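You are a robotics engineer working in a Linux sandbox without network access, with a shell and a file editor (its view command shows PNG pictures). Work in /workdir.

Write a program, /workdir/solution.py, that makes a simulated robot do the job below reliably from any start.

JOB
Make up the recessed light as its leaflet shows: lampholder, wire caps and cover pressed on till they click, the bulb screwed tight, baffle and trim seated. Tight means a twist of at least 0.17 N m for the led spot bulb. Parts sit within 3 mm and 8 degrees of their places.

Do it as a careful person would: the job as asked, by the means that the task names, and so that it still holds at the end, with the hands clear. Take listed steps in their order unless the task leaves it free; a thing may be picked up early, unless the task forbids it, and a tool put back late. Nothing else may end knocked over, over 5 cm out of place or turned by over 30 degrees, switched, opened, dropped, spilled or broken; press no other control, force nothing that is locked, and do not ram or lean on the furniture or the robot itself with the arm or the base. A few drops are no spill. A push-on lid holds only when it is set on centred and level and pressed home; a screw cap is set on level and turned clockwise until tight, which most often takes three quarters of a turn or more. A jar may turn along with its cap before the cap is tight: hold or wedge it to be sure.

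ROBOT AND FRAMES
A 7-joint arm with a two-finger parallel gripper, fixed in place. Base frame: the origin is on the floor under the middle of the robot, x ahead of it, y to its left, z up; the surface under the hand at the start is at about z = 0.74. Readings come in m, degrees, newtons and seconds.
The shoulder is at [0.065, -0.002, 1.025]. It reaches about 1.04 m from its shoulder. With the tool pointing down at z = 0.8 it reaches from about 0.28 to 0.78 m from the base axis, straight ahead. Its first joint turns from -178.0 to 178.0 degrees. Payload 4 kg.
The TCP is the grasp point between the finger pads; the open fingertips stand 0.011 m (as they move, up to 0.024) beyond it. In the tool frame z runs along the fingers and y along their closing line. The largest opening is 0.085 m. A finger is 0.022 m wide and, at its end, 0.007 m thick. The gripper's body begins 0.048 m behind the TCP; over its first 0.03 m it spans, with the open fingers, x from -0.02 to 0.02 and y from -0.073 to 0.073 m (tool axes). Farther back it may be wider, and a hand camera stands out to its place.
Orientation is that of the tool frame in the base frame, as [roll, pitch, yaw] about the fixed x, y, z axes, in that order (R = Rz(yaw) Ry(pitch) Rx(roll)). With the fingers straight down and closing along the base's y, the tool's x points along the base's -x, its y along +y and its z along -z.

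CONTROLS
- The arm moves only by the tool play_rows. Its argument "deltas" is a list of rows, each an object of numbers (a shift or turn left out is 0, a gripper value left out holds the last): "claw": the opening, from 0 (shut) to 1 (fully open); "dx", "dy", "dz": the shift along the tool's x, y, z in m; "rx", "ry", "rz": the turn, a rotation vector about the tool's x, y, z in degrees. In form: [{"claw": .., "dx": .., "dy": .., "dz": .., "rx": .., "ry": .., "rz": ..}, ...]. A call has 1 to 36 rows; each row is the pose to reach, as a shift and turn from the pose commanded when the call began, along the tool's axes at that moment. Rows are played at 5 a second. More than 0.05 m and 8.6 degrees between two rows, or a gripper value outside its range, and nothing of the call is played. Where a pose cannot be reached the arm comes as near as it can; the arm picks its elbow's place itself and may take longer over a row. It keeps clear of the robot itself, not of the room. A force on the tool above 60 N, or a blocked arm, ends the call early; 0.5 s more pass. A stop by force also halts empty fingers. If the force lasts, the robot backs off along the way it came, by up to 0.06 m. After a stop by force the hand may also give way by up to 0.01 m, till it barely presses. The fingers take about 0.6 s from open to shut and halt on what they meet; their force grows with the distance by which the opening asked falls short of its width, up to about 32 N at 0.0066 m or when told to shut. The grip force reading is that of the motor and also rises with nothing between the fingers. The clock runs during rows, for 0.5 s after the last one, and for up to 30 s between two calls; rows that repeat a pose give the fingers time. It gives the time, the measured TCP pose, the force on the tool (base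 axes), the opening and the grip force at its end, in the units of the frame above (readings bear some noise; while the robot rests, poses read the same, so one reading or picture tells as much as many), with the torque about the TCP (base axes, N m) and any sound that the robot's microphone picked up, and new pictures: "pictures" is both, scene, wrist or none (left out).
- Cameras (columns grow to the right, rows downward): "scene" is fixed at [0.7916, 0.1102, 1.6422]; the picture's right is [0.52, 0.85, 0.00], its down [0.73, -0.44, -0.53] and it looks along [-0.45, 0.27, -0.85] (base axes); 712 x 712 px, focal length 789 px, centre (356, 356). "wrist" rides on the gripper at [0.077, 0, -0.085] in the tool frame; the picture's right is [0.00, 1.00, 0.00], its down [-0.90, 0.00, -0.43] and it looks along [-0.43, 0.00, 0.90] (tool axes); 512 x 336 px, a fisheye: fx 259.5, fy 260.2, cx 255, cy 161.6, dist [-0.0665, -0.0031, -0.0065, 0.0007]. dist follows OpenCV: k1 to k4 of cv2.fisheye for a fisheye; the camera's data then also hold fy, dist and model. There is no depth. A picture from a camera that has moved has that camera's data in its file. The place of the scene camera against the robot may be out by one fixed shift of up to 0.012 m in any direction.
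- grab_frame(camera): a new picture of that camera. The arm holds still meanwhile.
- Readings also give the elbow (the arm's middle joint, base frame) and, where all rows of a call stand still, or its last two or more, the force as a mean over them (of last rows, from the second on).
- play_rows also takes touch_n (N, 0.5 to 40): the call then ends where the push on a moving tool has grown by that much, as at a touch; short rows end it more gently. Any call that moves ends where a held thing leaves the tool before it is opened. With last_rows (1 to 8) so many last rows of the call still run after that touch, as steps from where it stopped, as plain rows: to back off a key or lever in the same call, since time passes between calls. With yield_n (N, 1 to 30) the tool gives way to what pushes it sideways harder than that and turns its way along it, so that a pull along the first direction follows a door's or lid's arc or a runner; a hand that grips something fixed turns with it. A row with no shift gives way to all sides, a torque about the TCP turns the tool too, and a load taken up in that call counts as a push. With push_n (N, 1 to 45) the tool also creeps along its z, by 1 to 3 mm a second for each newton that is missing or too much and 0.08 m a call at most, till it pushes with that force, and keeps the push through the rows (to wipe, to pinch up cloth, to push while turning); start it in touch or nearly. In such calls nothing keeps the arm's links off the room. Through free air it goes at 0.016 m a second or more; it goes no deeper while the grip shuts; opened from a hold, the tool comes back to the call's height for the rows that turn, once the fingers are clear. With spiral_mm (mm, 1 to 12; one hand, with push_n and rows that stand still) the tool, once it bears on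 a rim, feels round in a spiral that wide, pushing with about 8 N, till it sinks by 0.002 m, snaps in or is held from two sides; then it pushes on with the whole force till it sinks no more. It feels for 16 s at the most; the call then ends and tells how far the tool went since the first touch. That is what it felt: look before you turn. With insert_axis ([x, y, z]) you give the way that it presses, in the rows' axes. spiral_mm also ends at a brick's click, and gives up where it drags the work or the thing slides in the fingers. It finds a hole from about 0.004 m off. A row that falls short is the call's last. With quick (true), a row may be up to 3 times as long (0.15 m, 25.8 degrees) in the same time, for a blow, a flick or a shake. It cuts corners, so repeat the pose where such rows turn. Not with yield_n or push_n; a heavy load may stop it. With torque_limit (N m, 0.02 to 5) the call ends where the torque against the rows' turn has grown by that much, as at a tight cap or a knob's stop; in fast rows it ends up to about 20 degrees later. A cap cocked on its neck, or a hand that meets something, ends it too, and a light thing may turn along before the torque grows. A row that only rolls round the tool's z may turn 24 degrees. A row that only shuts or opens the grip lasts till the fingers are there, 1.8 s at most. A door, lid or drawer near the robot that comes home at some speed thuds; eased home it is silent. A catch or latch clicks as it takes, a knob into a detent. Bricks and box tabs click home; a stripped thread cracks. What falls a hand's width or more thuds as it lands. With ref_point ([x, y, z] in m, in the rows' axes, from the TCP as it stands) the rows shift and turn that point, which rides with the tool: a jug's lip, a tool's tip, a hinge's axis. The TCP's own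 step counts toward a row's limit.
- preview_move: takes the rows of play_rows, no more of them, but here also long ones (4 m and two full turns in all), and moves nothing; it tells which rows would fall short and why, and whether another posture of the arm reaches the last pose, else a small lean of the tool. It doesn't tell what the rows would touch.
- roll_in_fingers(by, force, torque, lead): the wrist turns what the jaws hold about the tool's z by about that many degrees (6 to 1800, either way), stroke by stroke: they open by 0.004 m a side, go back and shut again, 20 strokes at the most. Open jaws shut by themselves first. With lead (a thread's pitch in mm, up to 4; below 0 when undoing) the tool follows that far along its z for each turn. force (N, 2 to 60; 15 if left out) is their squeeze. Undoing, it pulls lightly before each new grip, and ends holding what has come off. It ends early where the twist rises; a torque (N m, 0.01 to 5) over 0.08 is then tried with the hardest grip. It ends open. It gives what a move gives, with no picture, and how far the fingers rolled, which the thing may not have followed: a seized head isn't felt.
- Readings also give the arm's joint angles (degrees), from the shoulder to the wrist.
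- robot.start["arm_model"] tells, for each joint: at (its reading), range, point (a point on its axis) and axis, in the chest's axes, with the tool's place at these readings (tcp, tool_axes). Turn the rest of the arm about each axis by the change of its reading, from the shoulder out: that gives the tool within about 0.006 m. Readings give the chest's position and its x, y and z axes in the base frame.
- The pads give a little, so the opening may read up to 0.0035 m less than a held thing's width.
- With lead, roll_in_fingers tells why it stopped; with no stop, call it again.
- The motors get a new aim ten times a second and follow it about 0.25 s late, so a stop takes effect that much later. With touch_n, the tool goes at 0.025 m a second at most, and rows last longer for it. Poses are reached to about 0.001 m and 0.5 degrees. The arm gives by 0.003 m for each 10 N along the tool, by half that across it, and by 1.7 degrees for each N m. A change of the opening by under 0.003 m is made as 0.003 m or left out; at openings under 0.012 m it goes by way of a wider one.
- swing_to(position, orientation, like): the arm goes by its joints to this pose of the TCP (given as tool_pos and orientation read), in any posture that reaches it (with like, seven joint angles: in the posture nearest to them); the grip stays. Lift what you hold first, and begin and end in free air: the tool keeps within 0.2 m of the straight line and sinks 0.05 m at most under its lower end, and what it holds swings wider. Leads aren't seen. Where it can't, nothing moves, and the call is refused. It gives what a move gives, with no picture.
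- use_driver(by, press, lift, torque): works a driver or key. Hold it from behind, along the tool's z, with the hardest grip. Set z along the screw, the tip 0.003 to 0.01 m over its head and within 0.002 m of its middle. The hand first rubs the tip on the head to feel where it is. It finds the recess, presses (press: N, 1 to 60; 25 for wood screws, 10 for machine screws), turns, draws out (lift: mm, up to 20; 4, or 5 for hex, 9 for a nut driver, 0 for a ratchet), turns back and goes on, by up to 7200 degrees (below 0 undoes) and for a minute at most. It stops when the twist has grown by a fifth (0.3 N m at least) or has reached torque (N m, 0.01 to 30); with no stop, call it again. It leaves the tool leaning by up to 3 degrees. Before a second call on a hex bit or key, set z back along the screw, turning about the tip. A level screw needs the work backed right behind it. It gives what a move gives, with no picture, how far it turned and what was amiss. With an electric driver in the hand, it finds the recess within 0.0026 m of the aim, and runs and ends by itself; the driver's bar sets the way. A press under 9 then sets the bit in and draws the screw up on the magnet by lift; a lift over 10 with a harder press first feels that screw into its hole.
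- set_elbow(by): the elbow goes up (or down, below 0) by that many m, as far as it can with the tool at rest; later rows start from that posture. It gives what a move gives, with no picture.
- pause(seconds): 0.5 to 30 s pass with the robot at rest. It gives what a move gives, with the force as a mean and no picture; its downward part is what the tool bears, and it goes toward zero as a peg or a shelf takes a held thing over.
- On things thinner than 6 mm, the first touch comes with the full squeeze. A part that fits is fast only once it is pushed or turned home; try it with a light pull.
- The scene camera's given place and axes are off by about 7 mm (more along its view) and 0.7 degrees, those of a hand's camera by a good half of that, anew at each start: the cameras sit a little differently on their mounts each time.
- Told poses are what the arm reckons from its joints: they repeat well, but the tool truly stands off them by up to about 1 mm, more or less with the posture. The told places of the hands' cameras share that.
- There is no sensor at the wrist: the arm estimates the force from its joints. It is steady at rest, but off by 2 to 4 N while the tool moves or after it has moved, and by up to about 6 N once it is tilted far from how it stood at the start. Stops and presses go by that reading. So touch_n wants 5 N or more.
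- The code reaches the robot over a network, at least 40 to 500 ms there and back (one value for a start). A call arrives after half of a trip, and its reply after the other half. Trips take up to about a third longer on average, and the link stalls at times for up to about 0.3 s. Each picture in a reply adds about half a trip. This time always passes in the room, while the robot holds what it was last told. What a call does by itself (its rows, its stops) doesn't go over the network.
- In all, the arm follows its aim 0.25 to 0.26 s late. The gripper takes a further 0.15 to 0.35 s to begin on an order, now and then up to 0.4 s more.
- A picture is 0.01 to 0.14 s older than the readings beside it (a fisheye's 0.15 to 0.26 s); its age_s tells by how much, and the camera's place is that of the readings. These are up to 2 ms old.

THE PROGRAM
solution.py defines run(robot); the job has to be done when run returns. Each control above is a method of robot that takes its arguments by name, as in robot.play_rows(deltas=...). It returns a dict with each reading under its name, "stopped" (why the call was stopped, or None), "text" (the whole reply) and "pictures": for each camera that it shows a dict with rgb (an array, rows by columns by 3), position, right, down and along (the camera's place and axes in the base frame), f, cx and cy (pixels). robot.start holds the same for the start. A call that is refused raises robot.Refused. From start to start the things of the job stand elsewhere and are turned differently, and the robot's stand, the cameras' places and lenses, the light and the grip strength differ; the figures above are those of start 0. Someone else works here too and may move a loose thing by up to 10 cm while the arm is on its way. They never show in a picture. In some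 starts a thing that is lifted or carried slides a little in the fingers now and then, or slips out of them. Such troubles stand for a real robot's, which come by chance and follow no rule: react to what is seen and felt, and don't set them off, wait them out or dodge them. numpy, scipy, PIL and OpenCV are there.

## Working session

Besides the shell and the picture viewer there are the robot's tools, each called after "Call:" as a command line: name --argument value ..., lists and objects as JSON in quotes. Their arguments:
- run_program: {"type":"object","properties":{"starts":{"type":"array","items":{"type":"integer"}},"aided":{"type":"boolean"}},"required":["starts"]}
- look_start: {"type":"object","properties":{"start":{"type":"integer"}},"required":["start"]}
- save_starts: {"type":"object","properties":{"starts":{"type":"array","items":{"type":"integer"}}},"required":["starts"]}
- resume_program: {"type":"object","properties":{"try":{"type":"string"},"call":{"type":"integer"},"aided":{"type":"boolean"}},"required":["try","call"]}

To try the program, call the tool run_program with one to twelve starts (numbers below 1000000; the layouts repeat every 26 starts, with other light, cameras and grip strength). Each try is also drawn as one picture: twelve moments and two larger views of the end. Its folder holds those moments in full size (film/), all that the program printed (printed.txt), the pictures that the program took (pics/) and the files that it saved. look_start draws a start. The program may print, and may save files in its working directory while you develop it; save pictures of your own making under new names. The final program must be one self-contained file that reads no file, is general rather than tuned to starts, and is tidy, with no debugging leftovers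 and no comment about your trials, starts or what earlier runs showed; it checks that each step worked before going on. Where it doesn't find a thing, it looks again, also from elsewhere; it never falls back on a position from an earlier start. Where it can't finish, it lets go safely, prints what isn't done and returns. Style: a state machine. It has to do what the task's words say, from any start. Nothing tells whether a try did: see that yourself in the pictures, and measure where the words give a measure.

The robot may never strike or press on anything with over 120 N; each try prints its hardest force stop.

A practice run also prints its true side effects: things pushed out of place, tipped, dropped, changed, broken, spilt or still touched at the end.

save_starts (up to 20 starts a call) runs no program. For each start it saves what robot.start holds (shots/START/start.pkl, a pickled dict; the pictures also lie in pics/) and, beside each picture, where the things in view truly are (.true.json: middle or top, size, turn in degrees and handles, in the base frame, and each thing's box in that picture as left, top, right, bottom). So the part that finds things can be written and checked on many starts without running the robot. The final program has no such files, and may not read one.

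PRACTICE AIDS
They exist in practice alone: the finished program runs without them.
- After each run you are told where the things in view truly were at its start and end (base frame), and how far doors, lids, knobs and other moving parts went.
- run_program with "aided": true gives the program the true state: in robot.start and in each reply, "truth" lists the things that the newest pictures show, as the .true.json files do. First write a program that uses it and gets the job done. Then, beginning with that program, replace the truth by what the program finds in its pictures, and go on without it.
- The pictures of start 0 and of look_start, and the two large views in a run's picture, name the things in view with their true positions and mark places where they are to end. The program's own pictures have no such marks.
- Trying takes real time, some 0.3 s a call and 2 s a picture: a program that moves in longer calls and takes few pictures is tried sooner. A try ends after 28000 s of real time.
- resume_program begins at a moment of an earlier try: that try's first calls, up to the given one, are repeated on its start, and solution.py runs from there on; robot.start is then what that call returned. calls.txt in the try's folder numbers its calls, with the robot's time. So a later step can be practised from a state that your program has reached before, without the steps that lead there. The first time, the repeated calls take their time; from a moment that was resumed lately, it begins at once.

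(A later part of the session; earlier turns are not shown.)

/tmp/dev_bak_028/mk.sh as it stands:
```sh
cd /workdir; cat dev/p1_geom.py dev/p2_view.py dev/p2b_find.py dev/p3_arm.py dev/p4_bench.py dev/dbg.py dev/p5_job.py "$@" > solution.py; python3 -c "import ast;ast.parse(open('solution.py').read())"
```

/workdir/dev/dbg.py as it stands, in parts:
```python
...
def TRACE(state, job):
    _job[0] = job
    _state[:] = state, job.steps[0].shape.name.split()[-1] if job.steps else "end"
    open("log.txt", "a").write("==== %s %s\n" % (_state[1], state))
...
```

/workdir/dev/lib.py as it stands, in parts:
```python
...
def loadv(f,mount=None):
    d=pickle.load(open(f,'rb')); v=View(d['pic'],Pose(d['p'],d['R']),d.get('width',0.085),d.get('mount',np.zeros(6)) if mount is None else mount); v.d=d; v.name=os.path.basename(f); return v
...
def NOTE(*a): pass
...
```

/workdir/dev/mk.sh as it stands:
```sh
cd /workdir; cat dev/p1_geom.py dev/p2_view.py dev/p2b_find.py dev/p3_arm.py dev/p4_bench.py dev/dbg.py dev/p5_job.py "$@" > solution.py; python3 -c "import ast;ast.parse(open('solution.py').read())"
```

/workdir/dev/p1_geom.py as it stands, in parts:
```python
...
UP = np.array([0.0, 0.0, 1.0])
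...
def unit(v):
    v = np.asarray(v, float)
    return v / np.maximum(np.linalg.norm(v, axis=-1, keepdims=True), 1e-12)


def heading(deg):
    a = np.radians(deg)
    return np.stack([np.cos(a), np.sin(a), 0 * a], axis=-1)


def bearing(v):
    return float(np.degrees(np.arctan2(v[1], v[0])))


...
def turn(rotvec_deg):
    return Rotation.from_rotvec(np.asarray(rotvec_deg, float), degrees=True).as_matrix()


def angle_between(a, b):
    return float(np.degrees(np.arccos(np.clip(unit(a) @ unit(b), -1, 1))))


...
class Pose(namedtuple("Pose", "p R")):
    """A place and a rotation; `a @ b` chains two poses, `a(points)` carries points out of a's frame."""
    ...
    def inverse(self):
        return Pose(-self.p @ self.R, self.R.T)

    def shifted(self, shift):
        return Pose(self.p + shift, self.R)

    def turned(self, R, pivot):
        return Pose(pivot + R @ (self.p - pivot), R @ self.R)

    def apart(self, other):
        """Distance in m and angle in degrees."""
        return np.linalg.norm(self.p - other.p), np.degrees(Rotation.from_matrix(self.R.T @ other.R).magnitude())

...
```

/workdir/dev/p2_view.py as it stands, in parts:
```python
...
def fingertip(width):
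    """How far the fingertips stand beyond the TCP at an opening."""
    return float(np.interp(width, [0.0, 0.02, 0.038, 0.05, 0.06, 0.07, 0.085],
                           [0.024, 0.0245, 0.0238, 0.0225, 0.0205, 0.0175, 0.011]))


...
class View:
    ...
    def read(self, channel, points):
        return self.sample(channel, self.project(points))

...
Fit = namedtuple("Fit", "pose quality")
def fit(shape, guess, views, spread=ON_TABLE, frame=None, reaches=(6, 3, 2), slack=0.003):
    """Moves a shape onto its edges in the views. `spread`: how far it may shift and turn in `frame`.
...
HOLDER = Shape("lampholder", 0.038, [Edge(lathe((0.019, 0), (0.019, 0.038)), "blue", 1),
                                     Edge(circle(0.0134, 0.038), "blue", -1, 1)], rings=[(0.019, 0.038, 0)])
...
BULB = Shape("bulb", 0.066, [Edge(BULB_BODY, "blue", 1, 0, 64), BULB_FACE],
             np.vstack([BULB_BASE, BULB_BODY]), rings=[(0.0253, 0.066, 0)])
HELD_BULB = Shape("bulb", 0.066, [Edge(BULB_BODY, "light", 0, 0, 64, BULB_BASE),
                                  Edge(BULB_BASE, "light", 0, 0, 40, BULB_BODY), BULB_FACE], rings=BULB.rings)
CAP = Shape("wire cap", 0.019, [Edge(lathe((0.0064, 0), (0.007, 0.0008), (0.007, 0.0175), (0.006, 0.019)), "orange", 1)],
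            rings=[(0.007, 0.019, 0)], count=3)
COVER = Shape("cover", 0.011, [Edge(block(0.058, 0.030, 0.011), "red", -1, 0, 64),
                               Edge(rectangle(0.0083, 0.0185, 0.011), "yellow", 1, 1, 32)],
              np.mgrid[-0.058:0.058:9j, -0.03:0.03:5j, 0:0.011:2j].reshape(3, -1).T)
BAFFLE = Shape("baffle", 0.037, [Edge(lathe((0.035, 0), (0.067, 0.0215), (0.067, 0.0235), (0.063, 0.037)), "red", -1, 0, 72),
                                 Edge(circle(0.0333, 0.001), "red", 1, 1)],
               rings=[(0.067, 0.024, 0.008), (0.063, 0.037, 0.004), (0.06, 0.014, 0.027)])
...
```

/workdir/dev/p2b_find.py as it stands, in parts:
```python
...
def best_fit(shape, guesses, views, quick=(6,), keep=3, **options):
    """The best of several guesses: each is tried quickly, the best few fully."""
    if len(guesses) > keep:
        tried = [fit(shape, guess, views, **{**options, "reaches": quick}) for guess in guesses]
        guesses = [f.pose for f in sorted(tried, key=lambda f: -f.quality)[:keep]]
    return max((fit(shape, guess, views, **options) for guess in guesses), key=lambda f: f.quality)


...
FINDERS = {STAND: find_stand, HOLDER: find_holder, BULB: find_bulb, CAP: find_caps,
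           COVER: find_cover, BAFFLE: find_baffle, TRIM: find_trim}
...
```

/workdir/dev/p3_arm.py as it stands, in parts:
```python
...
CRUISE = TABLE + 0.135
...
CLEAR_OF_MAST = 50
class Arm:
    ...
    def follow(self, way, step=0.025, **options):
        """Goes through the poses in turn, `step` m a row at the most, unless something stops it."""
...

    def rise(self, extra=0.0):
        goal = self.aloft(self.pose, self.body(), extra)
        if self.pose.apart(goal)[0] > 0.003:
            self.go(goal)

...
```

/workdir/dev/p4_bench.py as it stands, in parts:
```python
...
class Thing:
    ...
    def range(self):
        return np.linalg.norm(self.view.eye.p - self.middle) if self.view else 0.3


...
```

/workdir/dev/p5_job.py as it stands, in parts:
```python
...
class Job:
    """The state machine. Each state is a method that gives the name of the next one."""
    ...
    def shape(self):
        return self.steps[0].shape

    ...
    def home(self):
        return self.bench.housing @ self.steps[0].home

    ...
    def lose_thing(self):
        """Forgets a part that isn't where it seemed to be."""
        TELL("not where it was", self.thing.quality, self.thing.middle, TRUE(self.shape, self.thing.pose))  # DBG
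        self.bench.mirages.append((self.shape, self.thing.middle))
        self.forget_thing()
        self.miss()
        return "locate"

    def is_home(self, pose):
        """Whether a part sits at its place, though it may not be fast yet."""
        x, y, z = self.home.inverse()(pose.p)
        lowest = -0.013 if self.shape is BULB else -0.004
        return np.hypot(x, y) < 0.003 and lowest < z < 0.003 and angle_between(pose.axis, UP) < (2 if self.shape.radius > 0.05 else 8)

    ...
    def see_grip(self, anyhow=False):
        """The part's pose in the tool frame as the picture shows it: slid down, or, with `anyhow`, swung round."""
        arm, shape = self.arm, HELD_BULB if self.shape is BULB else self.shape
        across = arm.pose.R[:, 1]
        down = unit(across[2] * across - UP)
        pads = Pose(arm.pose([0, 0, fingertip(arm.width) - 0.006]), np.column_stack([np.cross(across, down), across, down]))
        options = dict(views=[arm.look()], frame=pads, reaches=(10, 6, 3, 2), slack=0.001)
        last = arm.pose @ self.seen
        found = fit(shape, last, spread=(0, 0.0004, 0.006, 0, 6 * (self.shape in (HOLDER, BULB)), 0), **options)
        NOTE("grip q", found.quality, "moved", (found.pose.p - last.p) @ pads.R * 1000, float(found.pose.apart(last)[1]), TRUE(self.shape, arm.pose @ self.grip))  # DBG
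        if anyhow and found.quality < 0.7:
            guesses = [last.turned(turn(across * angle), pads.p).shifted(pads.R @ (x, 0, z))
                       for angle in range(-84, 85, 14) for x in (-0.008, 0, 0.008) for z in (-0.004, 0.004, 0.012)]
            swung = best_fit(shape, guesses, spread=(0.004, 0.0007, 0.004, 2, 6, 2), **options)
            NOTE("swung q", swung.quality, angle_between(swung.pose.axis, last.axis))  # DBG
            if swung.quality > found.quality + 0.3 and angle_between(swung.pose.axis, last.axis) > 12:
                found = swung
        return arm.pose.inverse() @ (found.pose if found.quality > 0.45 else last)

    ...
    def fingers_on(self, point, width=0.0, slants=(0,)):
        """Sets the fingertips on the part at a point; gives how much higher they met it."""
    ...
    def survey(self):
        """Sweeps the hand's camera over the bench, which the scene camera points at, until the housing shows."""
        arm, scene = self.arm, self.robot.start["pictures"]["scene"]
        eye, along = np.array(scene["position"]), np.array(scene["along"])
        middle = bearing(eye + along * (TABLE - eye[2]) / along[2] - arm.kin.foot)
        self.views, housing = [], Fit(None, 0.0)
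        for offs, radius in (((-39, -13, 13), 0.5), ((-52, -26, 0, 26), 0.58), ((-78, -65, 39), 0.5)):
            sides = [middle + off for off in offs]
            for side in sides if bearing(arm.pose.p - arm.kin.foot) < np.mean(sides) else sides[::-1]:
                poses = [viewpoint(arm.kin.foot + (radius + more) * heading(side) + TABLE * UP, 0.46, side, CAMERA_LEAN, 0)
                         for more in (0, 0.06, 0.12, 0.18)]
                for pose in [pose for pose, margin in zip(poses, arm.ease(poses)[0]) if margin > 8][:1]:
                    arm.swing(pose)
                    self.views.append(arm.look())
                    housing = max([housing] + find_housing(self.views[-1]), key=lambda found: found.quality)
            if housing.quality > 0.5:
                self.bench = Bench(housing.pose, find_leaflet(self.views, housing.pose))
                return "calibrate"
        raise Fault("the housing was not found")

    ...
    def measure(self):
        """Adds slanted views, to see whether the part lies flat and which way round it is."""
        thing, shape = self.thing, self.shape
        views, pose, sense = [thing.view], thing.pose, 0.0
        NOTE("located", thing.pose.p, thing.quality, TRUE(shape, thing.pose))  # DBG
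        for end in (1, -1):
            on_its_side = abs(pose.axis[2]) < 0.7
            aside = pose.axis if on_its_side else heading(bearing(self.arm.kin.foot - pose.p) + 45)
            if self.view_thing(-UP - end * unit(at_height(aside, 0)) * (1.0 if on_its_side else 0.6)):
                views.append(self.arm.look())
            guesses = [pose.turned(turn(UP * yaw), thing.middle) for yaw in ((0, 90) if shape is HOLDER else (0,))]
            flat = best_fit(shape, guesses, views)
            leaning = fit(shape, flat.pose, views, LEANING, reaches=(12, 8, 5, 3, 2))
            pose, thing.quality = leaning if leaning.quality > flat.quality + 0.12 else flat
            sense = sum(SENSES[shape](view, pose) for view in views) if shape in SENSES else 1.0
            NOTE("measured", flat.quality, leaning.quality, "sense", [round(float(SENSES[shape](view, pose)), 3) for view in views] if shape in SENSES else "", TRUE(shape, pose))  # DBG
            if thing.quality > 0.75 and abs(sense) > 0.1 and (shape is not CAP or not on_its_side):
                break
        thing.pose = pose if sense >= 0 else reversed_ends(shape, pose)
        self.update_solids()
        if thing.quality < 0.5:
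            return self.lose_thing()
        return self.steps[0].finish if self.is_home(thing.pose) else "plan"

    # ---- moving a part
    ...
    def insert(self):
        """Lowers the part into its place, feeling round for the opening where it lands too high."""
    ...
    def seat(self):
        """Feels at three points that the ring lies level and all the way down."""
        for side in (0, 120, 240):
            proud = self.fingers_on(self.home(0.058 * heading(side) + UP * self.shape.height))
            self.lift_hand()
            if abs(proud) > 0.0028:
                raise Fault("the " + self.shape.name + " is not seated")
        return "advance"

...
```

View /tmp/m.png

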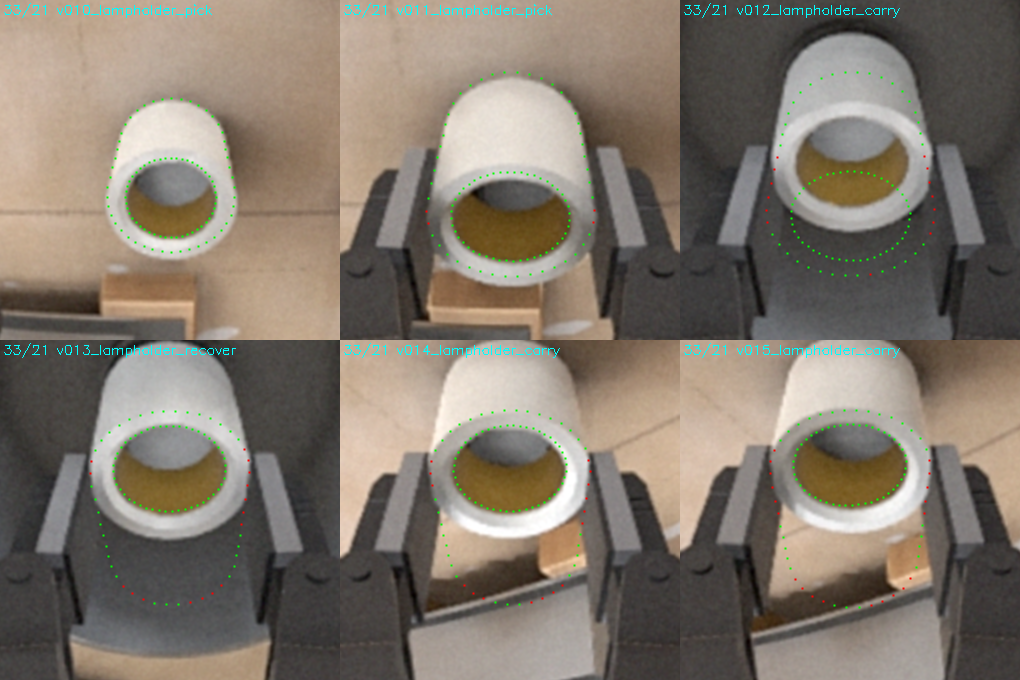

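```bash
cd /workdir && cat > dev/ev7.py <<'E'
import sys; sys.path.insert(0,'/workdir/dev')
from lib import *
SH={s.name.split()[-1]:s for s in FINDERS}
KEY = {'lampholder': 'lampholder', 'bulb': 'bulb', 'cap': 'cap', 'cover': 'cover', 'baffle': 'baffle', 'trim': 'ring'}
n=0
for f in sorted(sum((glob.glob(f'/workdir/runs/{p}/v*_carry.pkl') for p in sys.argv[1:]),[])):
    v=loadv(f); d=v.d; name=v.name.split('_')[1]; sh0=SH[name]; shape=HELD_BULB if sh0 is BULB else sh0
    if not d['grip']: continue
    last=v.tool@Pose(*d['grip'])
    across=v.tool.R[:,1]; down=unit(across[2]*across-UP)
    pads=Pose(v.tool([0,0,fingertip(v.width)-0.006]),np.column_stack([np.cross(across,down),across,down]))
    opt=dict(views=[v],frame=pads,reaches=(10,6,3,2),slack=0.001,spread=(0,0.0004,0.006,0,6*(sh0 in (HOLDER,BULB)),0))
    fits=[fit(shape,last.shifted(down*k),**opt) for k in (0,0.006,0.012,0.018)]
    T=[t for t in d['truth'] or [] if KEY[name] in t['name']]
    if not T: continue
    t=min(T,key=lambda t:np.linalg.norm(last(sh0.middle)-t['centre'])); e=(t['centre']-last(sh0.middle))@pads.R*1000
    n+=1
    if abs(e[2])>4 or max(x.quality for x in fits[1:])>fits[0].quality+0.08 or fits[0].quality<0.5:
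        print(f[14:-4],'true',e.round(1),t['tilt'],'|',' '.join('%.2f@%.1f'%(x.quality,(x.pose(sh0.middle)-last(sh0.middle))@down*1000) for x in fits))
print(n)
E
python3 dev/ev7.py '027*' '028*' '033*'
```

```text
027_start3/v017_bulb_carry true [-1.6 -1.2  1.5] 1 | 0.66@-0.7 0.82@-0.2 0.31@5.4 0.15@17.5
027_start9/v074_cover_carry true [ 0.3 -0.7  2.2] 3 | 0.45@0.8 0.45@0.8 0.43@0.8 0.43@0.8
027_start9/v084_trim_carry true [-2.3  0.6 -1. ] 1 | 0.44@0.6 0.44@0.7 0.43@0.8 0.22@18.0
028_start27/v042_cap_carry true [-0.  -0.2  1. ] 1 | 0.46@-0.0 0.46@-0.0 0.00@12.0 0.00@18.0
028_start34/v043_cap_carry true [-0.7 -0.3 -6.5] 1 | 1.00@-0.3 1.00@-0.2 1.00@-0.1 1.00@-0.0
028_start34/v044_cap_carry true [-0.7 -0.5 -8.1] 1 | 1.00@-3.5 1.00@-3.4 1.00@-3.2 1.00@-3.1
028_start37/v017_bulb_carry true [-0.  -0.4  2.1] 1 | 0.48@0.6 0.49@0.7 0.23@12.2 0.23@12.2
028_start37/v046_cap_carry true [-0.4  0.   0.1] 0 | 0.46@-0.7 0.46@-0.6 0.00@12.0 0.00@18.0
028_start37/v079_baffle_carry true [-1.5  1.5 -0. ] 0 | 0.45@-0.6 0.45@-0.5 0.30@18.9 0.30@19.0
028_start39/v012_lampholder_carry true [ 0.2 -0.6  0.5] 0 | 0.79@-0.2 0.86@0.3 0.88@0.7 0.30@24.0
033_start17/v056_cap_carry true [ 0.2 -0.2 -0.3] 1 | 0.79@-1.2 0.92@-1.0 0.88@-0.7 0.22@13.2
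033_start17/v077_baffle_carry true [-1.6  0.4  0.3] 0 | 0.46@-2.2 0.44@-2.1 0.26@18.0 0.26@20.6
033_start19/v017_bulb_carry true [-0.9  0.1  1.7] 1 | 0.53@0.1 0.54@4.4 0.62@4.6 0.46@7.7
033_start21/v012_lampholder_carry true [ 6.2 -0.9 11. ] 3 | 0.33@2.3 0.52@12.2 0.63@18.3 0.64@17.7
033_start21/v014_lampholder_carry true [13.8 -0.8 15.4] 12 | 0.76@-1.3 0.76@-1.2 0.31@12.3 0.27@21.0
033_start21/v015_lampholder_carry true [15.1  0.8 16.2] 7 | 0.74@1.2 0.48@5.9 0.41@6.3 0.39@14.2
033_start21/v036_cap_carry true [-27.1   0.   12. ] 90 | 0.00@0.0 0.00@6.0 0.00@12.0 0.00@18.0
033_start27/v030_cap_carry true [ 0.1 -0.5  0.6] 0 | 0.46@-0.2 0.46@-0.2 0.00@12.0 0.00@18.0
033_start27/v084_baffle_carry true [ 2.9 -0.4  0.1] 0 | 0.44@1.8 0.44@1.8 0.44@1.9 0.41@19.3
033_start33/v042_cap_carry true [0.9 1.3 5.1] 90 | 0.38@-2.7 0.38@-2.5 0.38@-2.3 0.38@-2.1
033_start39/v093_cover_carry true [ 0.3 -0.1  0.2] 4 | 0.41@-1.3 0.42@-1.3 0.43@-1.3 0.62@-0.9
033_start40/v025_cap_carry true [ 6.  -0.2 -0.4] 89 | 0.42@5.7 0.42@5.7 0.50@9.4 0.50@9.5
372
```

```bash
cd /workdir && python3 - <<'E'
import re
p='dev/p5_job.py'; s=open(p).read()
old=s[s.index("        if anyhow and found.quality < 0.7:\n"):s.index("        return arm.pose.inverse() @ (found.pose if found.quality > 0.45")]
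new='''        for angles in ([0], range(-84, 85, 14)) if anyhow else ():
            if found.quality < 0.7:
                guesses = [last.turned(turn(across * angle), pads.p).shifted(pads.R @ (x, 0, z))
                           for angle in angles for x in (-0.008, 0, 0.008) for z in (-0.004, 0.004, 0.012)]
                other = best_fit(shape, guesses, spread=(0.004, 0.0007, 0.004, 2, 6, 2), **options)
                distance, angle = other.pose.apart(last)
                NOTE("swung q", other.quality, float(distance), float(angle))  # DBG
                if other.quality > found.quality + 0.3 and (distance > 0.006 or angle > 12):
                    found = other
'''
s=s.replace(old,new); open(p,'w').write(s)
E
cat > dev/ev8.py <<'E'
import sys; sys.path.insert(0,'/workdir/dev')
from lib import *
SH={s.name.split()[-1]:s for s in FINDERS}
KEY = {'lampholder': 'lampholder', 'bulb': 'bulb', 'cap': 'cap', 'cover': 'cover', 'baffle': 'baffle', 'trim': 'ring'}
n=0
for f in sorted(sum((glob.glob(f'/workdir/runs/{p}/v*_carry.pkl') for p in sys.argv[1:]),[])):
    v=loadv(f); d=v.d; name=v.name.split('_')[1]; sh0=SH[name]; shape=HELD_BULB if sh0 is BULB else sh0
    if not d['grip'] or sh0 is CAP: continue
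    last=v.tool@Pose(*d['grip'])
    across=v.tool.R[:,1]; down=unit(across[2]*across-UP)
    pads=Pose(v.tool([0,0,fingertip(v.width)-0.006]),np.column_stack([np.cross(across,down),across,down]))
    options=dict(views=[v],frame=pads,reaches=(10,6,3,2),slack=0.001)
    found=fit(shape,last,spread=(0,0.0004,0.006,0,6*(sh0 in (HOLDER,BULB)),0),**options); q0=found.quality; tag=''
    for angles in ([0], range(-84, 85, 14)):
        if found.quality < 0.7:
            guesses = [last.turned(turn(across * angle), pads.p).shifted(pads.R @ (x, 0, z))
                       for angle in angles for x in (-0.008, 0, 0.008) for z in (-0.004, 0.004, 0.012)]
            other = best_fit(shape, guesses, spread=(0.004, 0.0007, 0.004, 2, 6, 2), **options)
            distance, angle = other.pose.apart(last)
            if other.quality > found.quality + 0.3 and (distance > 0.006 or angle > 12):
                found = other; tag+=' took%d'%len(angles)
    T=[t for t in d['truth'] or [] if KEY[name] in t['name']]
    if not T: continue
    t=T[0]; e=(t['centre']-found.pose(sh0.middle))@pads.R*1000
    if tag or np.linalg.norm(e)>4: print(f[14:-4],'err',e.round(1),t['tilt'],'%.1f'%angle_between(found.pose.axis,UP),'%.2f %.2f'%(q0,found.quality),tag)
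E
time python3 dev/ev8.py '027*' '028*' '033*'
```

```text
027_start9/v074_cover_carry err [ 7.  -0.2 -4.4] 3 6.3 0.45 0.83  took1
033_start21/v012_lampholder_carry err [-0.4 -0.8 -1. ] 3 1.4 0.33 0.84  took1
033_start21/v014_lampholder_carry err [13.8 -0.6 16.7] 12 91.2 0.76 0.76 
033_start21/v015_lampholder_carry err [15.   0.6 15. ] 7 85.7 0.74 0.74 
033_start39/v093_cover_carry err [-4.6 -0.1  6.1] 4 4.6 0.41 0.77  took1
real	0m23.279s
user	0m22.897s
sys	0m0.226s
```

```bash
cd /workdir && python3 - <<'E'
p='dev/p5_job.py'; s=open(p).read()
s=s.replace('''                if other.quality > found.quality + 0.3 and (distance > 0.006 or angle > 12):
''','''                if other.quality > found.quality + 0.3 and (angle > 12 or (distance > 0.006 and shape is not COVER)):
''')
s=s.replace('''        self.views, housing = [], Fit(None, 0.0)
''','''        self.views, housing = [], Fit(None, 0.0)
        arm.leave_mast()
''')
s=s.replace('''        for side in (0, 120, 240):
            proud = self.fingers_on(self.home(0.058 * heading(side) + UP * self.shape.height))
''','''        outward = bearing(self.home.p - self.arm.kin.foot)
        for side in (80, 180, 280):
            proud = self.fingers_on(self.home(UP * self.shape.height) + 0.058 * heading(outward + side), 0.0, (0, 5, 10))
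''')
open(p,'w').write(s)
p='dev/p3_arm.py'; s=open(p).read()
s=s.replace('''    def rise(self, extra=0.0):
''','''    def leave_mast(self):
        """Takes the hand down and round to the right, if the forearm stands beside the mast."""
        excess, drop = self.joints[0] - CLEAR_OF_MAST, max(0.0, self.pose.p[2] - CRUISE - 0.11)
        if excess > 15:
            self.follow([self.pose.turned(turn(-UP * k * excess), self.kin.foot).shifted(-UP * min(1, 2 * k) * drop)
                         for k in np.linspace(0.1, 1, 10)])

    def rise(self, extra=0.0):
''')
open(p,'w').write(s)
E
cat > dev/t1.py <<'E'


def run(robot):
    job = Job(robot)
    TRACE("survey", job)
    try:
        job.survey()
    except Fault as f:
        print("FAULT", f)
    for l in open("log.txt"):
        if l.startswith("t:"):
            print(l.split("|")[0], l.split("q:")[1][:170].strip())
E
sh dev/mk.sh dev/t1.py
```

```text
(no output)
```

Call:
run_program --starts '[21,39,34,14,16,20]' --aided true

```text
start 21: the program ran to its end; ended at 17 s after 7 calls; force stops 0; side effects: none; picture: runs/034_start21/film.png
truly, at the start (base frame, m): light baffle middle [0.063, 0.689, 0.758], turned 133.0 degrees; light trim ring middle [0.244, 0.795, 0.749], turned -51.0 degrees; porcelain lampholder middle [0.442, 0.407, 0.759], turned -99.0 degrees; led spot bulb middle [0.557, 0.374, 0.76], turned -41.0 degrees; push-on wire cap middle [0.537, 0.488, 0.747], turned 0.0 degrees; push-on wire cap middle [0.377, 0.368, 0.747], turned -18.0 degrees; push-on wire cap middle [0.532, 0.315, 0.747], turned -27.0 degrees; splice cover middle [0.665, 0.507, 0.745], turned 84.0 degrees
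truly, at the end (base frame, m): light baffle middle [0.063, 0.689, 0.758], turned 133.0 degrees; light trim ring middle [0.244, 0.795, 0.749], turned -51.0 degrees; porcelain lampholder middle [0.442, 0.407, 0.759], turned -99.0 degrees; led spot bulb middle [0.557, 0.374, 0.76], turned -41.0 degrees; push-on wire cap middle [0.537, 0.488, 0.747], turned 0.0 degrees; push-on wire cap middle [0.377, 0.368, 0.747], turned -18.0 degrees; push-on wire cap middle [0.532, 0.315, 0.747], turned -27.0 degrees; splice cover middle [0.665, 0.507, 0.745], turned 84.0 degrees
t: 0.0  [82.6 7.2 -1.5 86.5 0.2 86.4 95.8]
t: 3.8  [59.7 11.7 10.6 105.4 -2.5 63.4 99.0]
t: 9.8  [35.1 3.8 7.1 99.9 -0.9 51.0 1.0]
t: 12.6  [48.4 4.1 -6.8 99.6 0.9 50.8 -0.5]
t: 16.4  [79.8 28.3 -1.7 66.6 1.4 59.4 -1.0]

start 39: the program ran to its end; ended at 15 s after 7 calls; force stops 0; side effects: none; picture: runs/034_start39/film.png
truly, at the start (base frame, m): light baffle middle [0.072, 0.656, 0.758], turned -165.0 degrees; light trim ring middle [0.235, 0.804, 0.749], turned -162.0 degrees; porcelain lampholder middle [0.213, 0.589, 0.759], turned 153.0 degrees; led spot bulb middle [0.237, 0.469, 0.76], turned 14.0 degrees; push-on wire cap middle [0.43, 0.252, 0.747], turned -159.0 degrees; push-on wire cap middle [0.521, 0.47, 0.747], turned 29.0 degrees; push-on wire cap middle [0.331, 0.483, 0.747], turned 18.0 degrees; splice cover middle [0.458, 0.379, 0.745], turned -76.0 degrees
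truly, at the end (base frame, m): light baffle middle [0.072, 0.656, 0.758], turned -165.0 degrees; light trim ring middle [0.235, 0.804, 0.749], turned -162.0 degrees; porcelain lampholder middle [0.213, 0.589, 0.759], turned 153.0 degrees; led spot bulb middle [0.237, 0.469, 0.76], turned 14.0 degrees; push-on wire cap middle [0.43, 0.252, 0.747], turned -159.0 degrees; push-on wire cap middle [0.521, 0.47, 0.747], turned 29.0 degrees; push-on wire cap middle [0.331, 0.483, 0.747], turned 18.0 degrees; splice cover middle [0.458, 0.379, 0.745], turned -76.0 degrees
t: 0.0  [97.1 10.0 -2.7 90.8 0.5 79.1 80.2]
t: 4.9  [65.6 13.7 16.7 103.1 -4.4 63.9 85.4]
t: 10.0  [35.4 3.7 5.0 100.2 -0.6 50.4 0.9]
t: 12.3  [48.7 4.2 -8.9 99.6 1.2 50.8 -0.8]
t: 14.8  [81.9 28.6 -1.6 66.1 0.9 59.8 -0.4]

start 34: the program ran to its end; ended at 17 s after 7 calls; force stops 0; side effects: none; picture: runs/034_start34/film.png
truly, at the start (base frame, m): light baffle middle [0.079, 0.568, 0.758], turned -114.0 degrees; light trim ring middle [0.215, 0.732, 0.749], turned -59.0 degrees; porcelain lampholder middle [0.543, 0.211, 0.759], turned 155.0 degrees; led spot bulb middle [0.287, 0.383, 0.76], turned -72.0 degrees; push-on wire cap middle [0.527, 0.447, 0.747], turned -155.0 degrees; push-on wire cap middle [0.351, 0.265, 0.747], turned -160.0 degrees; push-on wire cap middle [0.409, 0.258, 0.747], turned 174.0 degrees; splice cover middle [0.488, 0.337, 0.745], turned -2.0 degrees
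truly, at the end (base frame, m): light baffle middle [0.079, 0.568, 0.758], turned -114.0 degrees; light trim ring middle [0.215, 0.732, 0.749], turned -59.0 degrees; porcelain lampholder middle [0.543, 0.211, 0.759], turned 155.0 degrees; led spot bulb middle [0.287, 0.383, 0.76], turned -72.0 degrees; push-on wire cap middle [0.527, 0.447, 0.747], turned -155.0 degrees; push-on wire cap middle [0.351, 0.265, 0.747], turned -160.0 degrees; push-on wire cap middle [0.409, 0.258, 0.747], turned 174.0 degrees; splice cover middle [0.488, 0.337, 0.745], turned -2.0 degrees
t: 0.0  [91.0 15.5 -0.4 82.9 0.1 81.7 88.6]
t: 4.9  [60.9 18.9 14.6 95.6 -5.5 66.3 94.1]
t: 10.7  [39.3 3.7 7.3 100.0 -0.8 51.0 1.0]
t: 13.4  [52.3 4.0 -6.6 99.8 0.7 50.6 -0.5]
t: 16.6  [83.3 28.5 -2.3 66.3 1.5 59.6 -0.8]

start 14: the program ran to its end; ended at 17 s after 7 calls; force stops 0; side effects: none; picture: runs/034_start14/film.png
truly, at the start (base frame, m): light baffle middle [0.071, 0.52, 0.758], turned -9.0 degrees; light trim ring middle [0.202, 0.666, 0.749], turned -131.0 degrees; porcelain lampholder middle [0.186, 0.446, 0.759], turned 57.0 degrees; led spot bulb middle [0.256, 0.332, 0.76], turned -112.0 degrees; push-on wire cap middle [0.601, 0.386, 0.747], turned -4.0 degrees; push-on wire cap middle [0.468, 0.473, 0.747], turned -168.0 degrees; push-on wire cap middle [0.449, 0.124, 0.747], turned -5.0 degrees; splice cover middle [0.452, 0.33, 0.745], turned -100.0 degrees
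truly, at the end (base frame, m): light baffle middle [0.071, 0.52, 0.758], turned -9.0 degrees; light trim ring middle [0.202, 0.666, 0.749], turned -131.0 degrees; porcelain lampholder middle [0.186, 0.446, 0.759], turned 57.0 degrees; led spot bulb middle [0.256, 0.332, 0.76], turned -112.0 degrees; push-on wire cap middle [0.601, 0.386, 0.747], turned -4.0 degrees; push-on wire cap middle [0.468, 0.473, 0.747], turned -168.0 degrees; push-on wire cap middle [0.449, 0.124, 0.747], turned -5.0 degrees; splice cover middle [0.452, 0.33, 0.745], turned -100.0 degrees
t: 0.0  [95.9 22.3 -0.7 83.2 0.3 74.6 83.4]
t: 4.9  [60.7 24.0 15.2 88.1 -6.6 69.1 89.7]
t: 10.4  [75.2 28.6 -0.5 65.8 0.3 60.2 0.1]
t: 13.6  [52.5 3.7 3.5 100.1 -0.5 50.7 0.8]
t: 16.3  [28.0 3.7 5.1 100.2 -0.9 50.6 0.9]

start 16: the program ran to its end; ended at 17 s after 7 calls; force stops 0; side effects: none; picture: runs/034_start16/film.png
truly, at the start (base frame, m): light baffle middle [0.251, 0.439, 0.758], turned -95.0 degrees; light trim ring middle [0.348, 0.613, 0.749], turned -44.0 degrees; porcelain lampholder middle [0.341, 0.264, 0.759], turned -75.0 degrees; led spot bulb middle [0.495, 0.231, 0.76], turned -162.0 degrees; push-on wire cap middle [0.563, 0.074, 0.747], turned 53.0 degrees; push-on wire cap middle [0.485, 0.103, 0.747], turned 22.0 degrees; push-on wire cap middle [0.637, 0.434, 0.747], turned -157.0 degrees; splice cover middle [0.757, 0.241, 0.745], turned 159.0 degrees
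truly, at the end (base frame, m): light baffle middle [0.251, 0.439, 0.758], turned -95.0 degrees; light trim ring middle [0.348, 0.613, 0.749], turned -44.0 degrees; porcelain lampholder middle [0.341, 0.264, 0.759], turned -75.0 degrees; led spot bulb middle [0.495, 0.231, 0.76], turned -162.0 degrees; push-on wire cap middle [0.563, 0.074, 0.747], turned 53.0 degrees; push-on wire cap middle [0.485, 0.103, 0.747], turned 22.0 degrees; push-on wire cap middle [0.637, 0.434, 0.747], turned -157.0 degrees; splice cover middle [0.757, 0.241, 0.745], turned 159.0 degrees
t: 0.0  [89.5 7.9 -0.1 86.2 0.0 85.9 90.4]
t: 4.9  [64.0 12.4 17.4 104.7 -4.4 63.6 95.2]
t: 10.7  [68.7 3.7 2.2 100.3 -0.5 50.3 0.9]
t: 13.7  [43.4 4.0 3.1 99.7 -0.8 51.0 1.2]
t: 16.7  [18.6 3.8 4.2 100.1 -0.5 50.6 0.7]

start 20: the program ran to its end; ended at 17 s after 8 calls; force stops 0; side effects: none; picture: runs/034_start20/film.png
truly, at the start (base frame, m): light baffle middle [0.005, 0.617, 0.758], turned -53.0 degrees; light trim ring middle [0.154, 0.73, 0.749], turned 125.0 degrees; porcelain lampholder middle [0.448, 0.43, 0.759], turned -119.0 degrees; led spot bulb middle [0.488, 0.283, 0.76], turned -14.0 degrees; push-on wire cap middle [0.465, 0.197, 0.747], turned -179.0 degrees; push-on wire cap middle [0.138, 0.481, 0.747], turned -1.0 degrees; push-on wire cap middle [0.163, 0.444, 0.747], turned 174.0 degrees; splice cover middle [0.311, 0.328, 0.745], turned -91.0 degrees
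truly, at the end (base frame, m): light baffle middle [0.005, 0.617, 0.758], turned -53.0 degrees; light trim ring middle [0.154, 0.73, 0.749], turned 125.0 degrees; porcelain lampholder middle [0.448, 0.43, 0.759], turned -119.0 degrees; led spot bulb middle [0.488, 0.283, 0.76], turned -14.0 degrees; push-on wire cap middle [0.465, 0.197, 0.747], turned -179.0 degrees; push-on wire cap middle [0.138, 0.481, 0.747], turned -1.0 degrees; push-on wire cap middle [0.163, 0.444, 0.747], turned 174.0 degrees; splice cover middle [0.311, 0.328, 0.745], turned -91.0 degrees
t: 0.0  [87.4 12.0 -19.3 92.3 4.0 76.3 72.7]
t: 4.8  [63.4 14.3 -2.5 101.9 0.5 63.9 76.6]
t: 9.4  [86.8 28.6 0.0 65.7 -0.2 60.3 0.3]
t: 12.5  [50.1 28.4 0.3 66.1 -0.5 59.9 0.5]
t: 14.8  [55.3 3.9 -6.0 100.0 0.6 50.4 -0.6]
t: 17.1  [39.8 3.8 5.7 100.0 -1.3 51.0 1.5]
```

```bash
cd /workdir && python3 - <<'E'
p='dev/p5_job.py'; s=open(p).read()
s=s.replace('''        if thing.quality < 0.5:
            return self.lose_thing()
        return self.steps[0].finish if self.is_home(thing.pose) else "plan"
''','''        at_home = self.is_home(thing.pose)
        if thing.quality < (0.35 if at_home and shape is BAFFLE else 0.5):
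            return self.lose_thing()
        return self.steps[0].finish if at_home else "plan"
''')
open(p,'w').write(s)
E
sed -i 's/^DROPS = .*/DROPS = "lampholder bulb cap cover baffle trim"/' dev/dbg.py; sh dev/mk.sh
```

```text
(no output)
```

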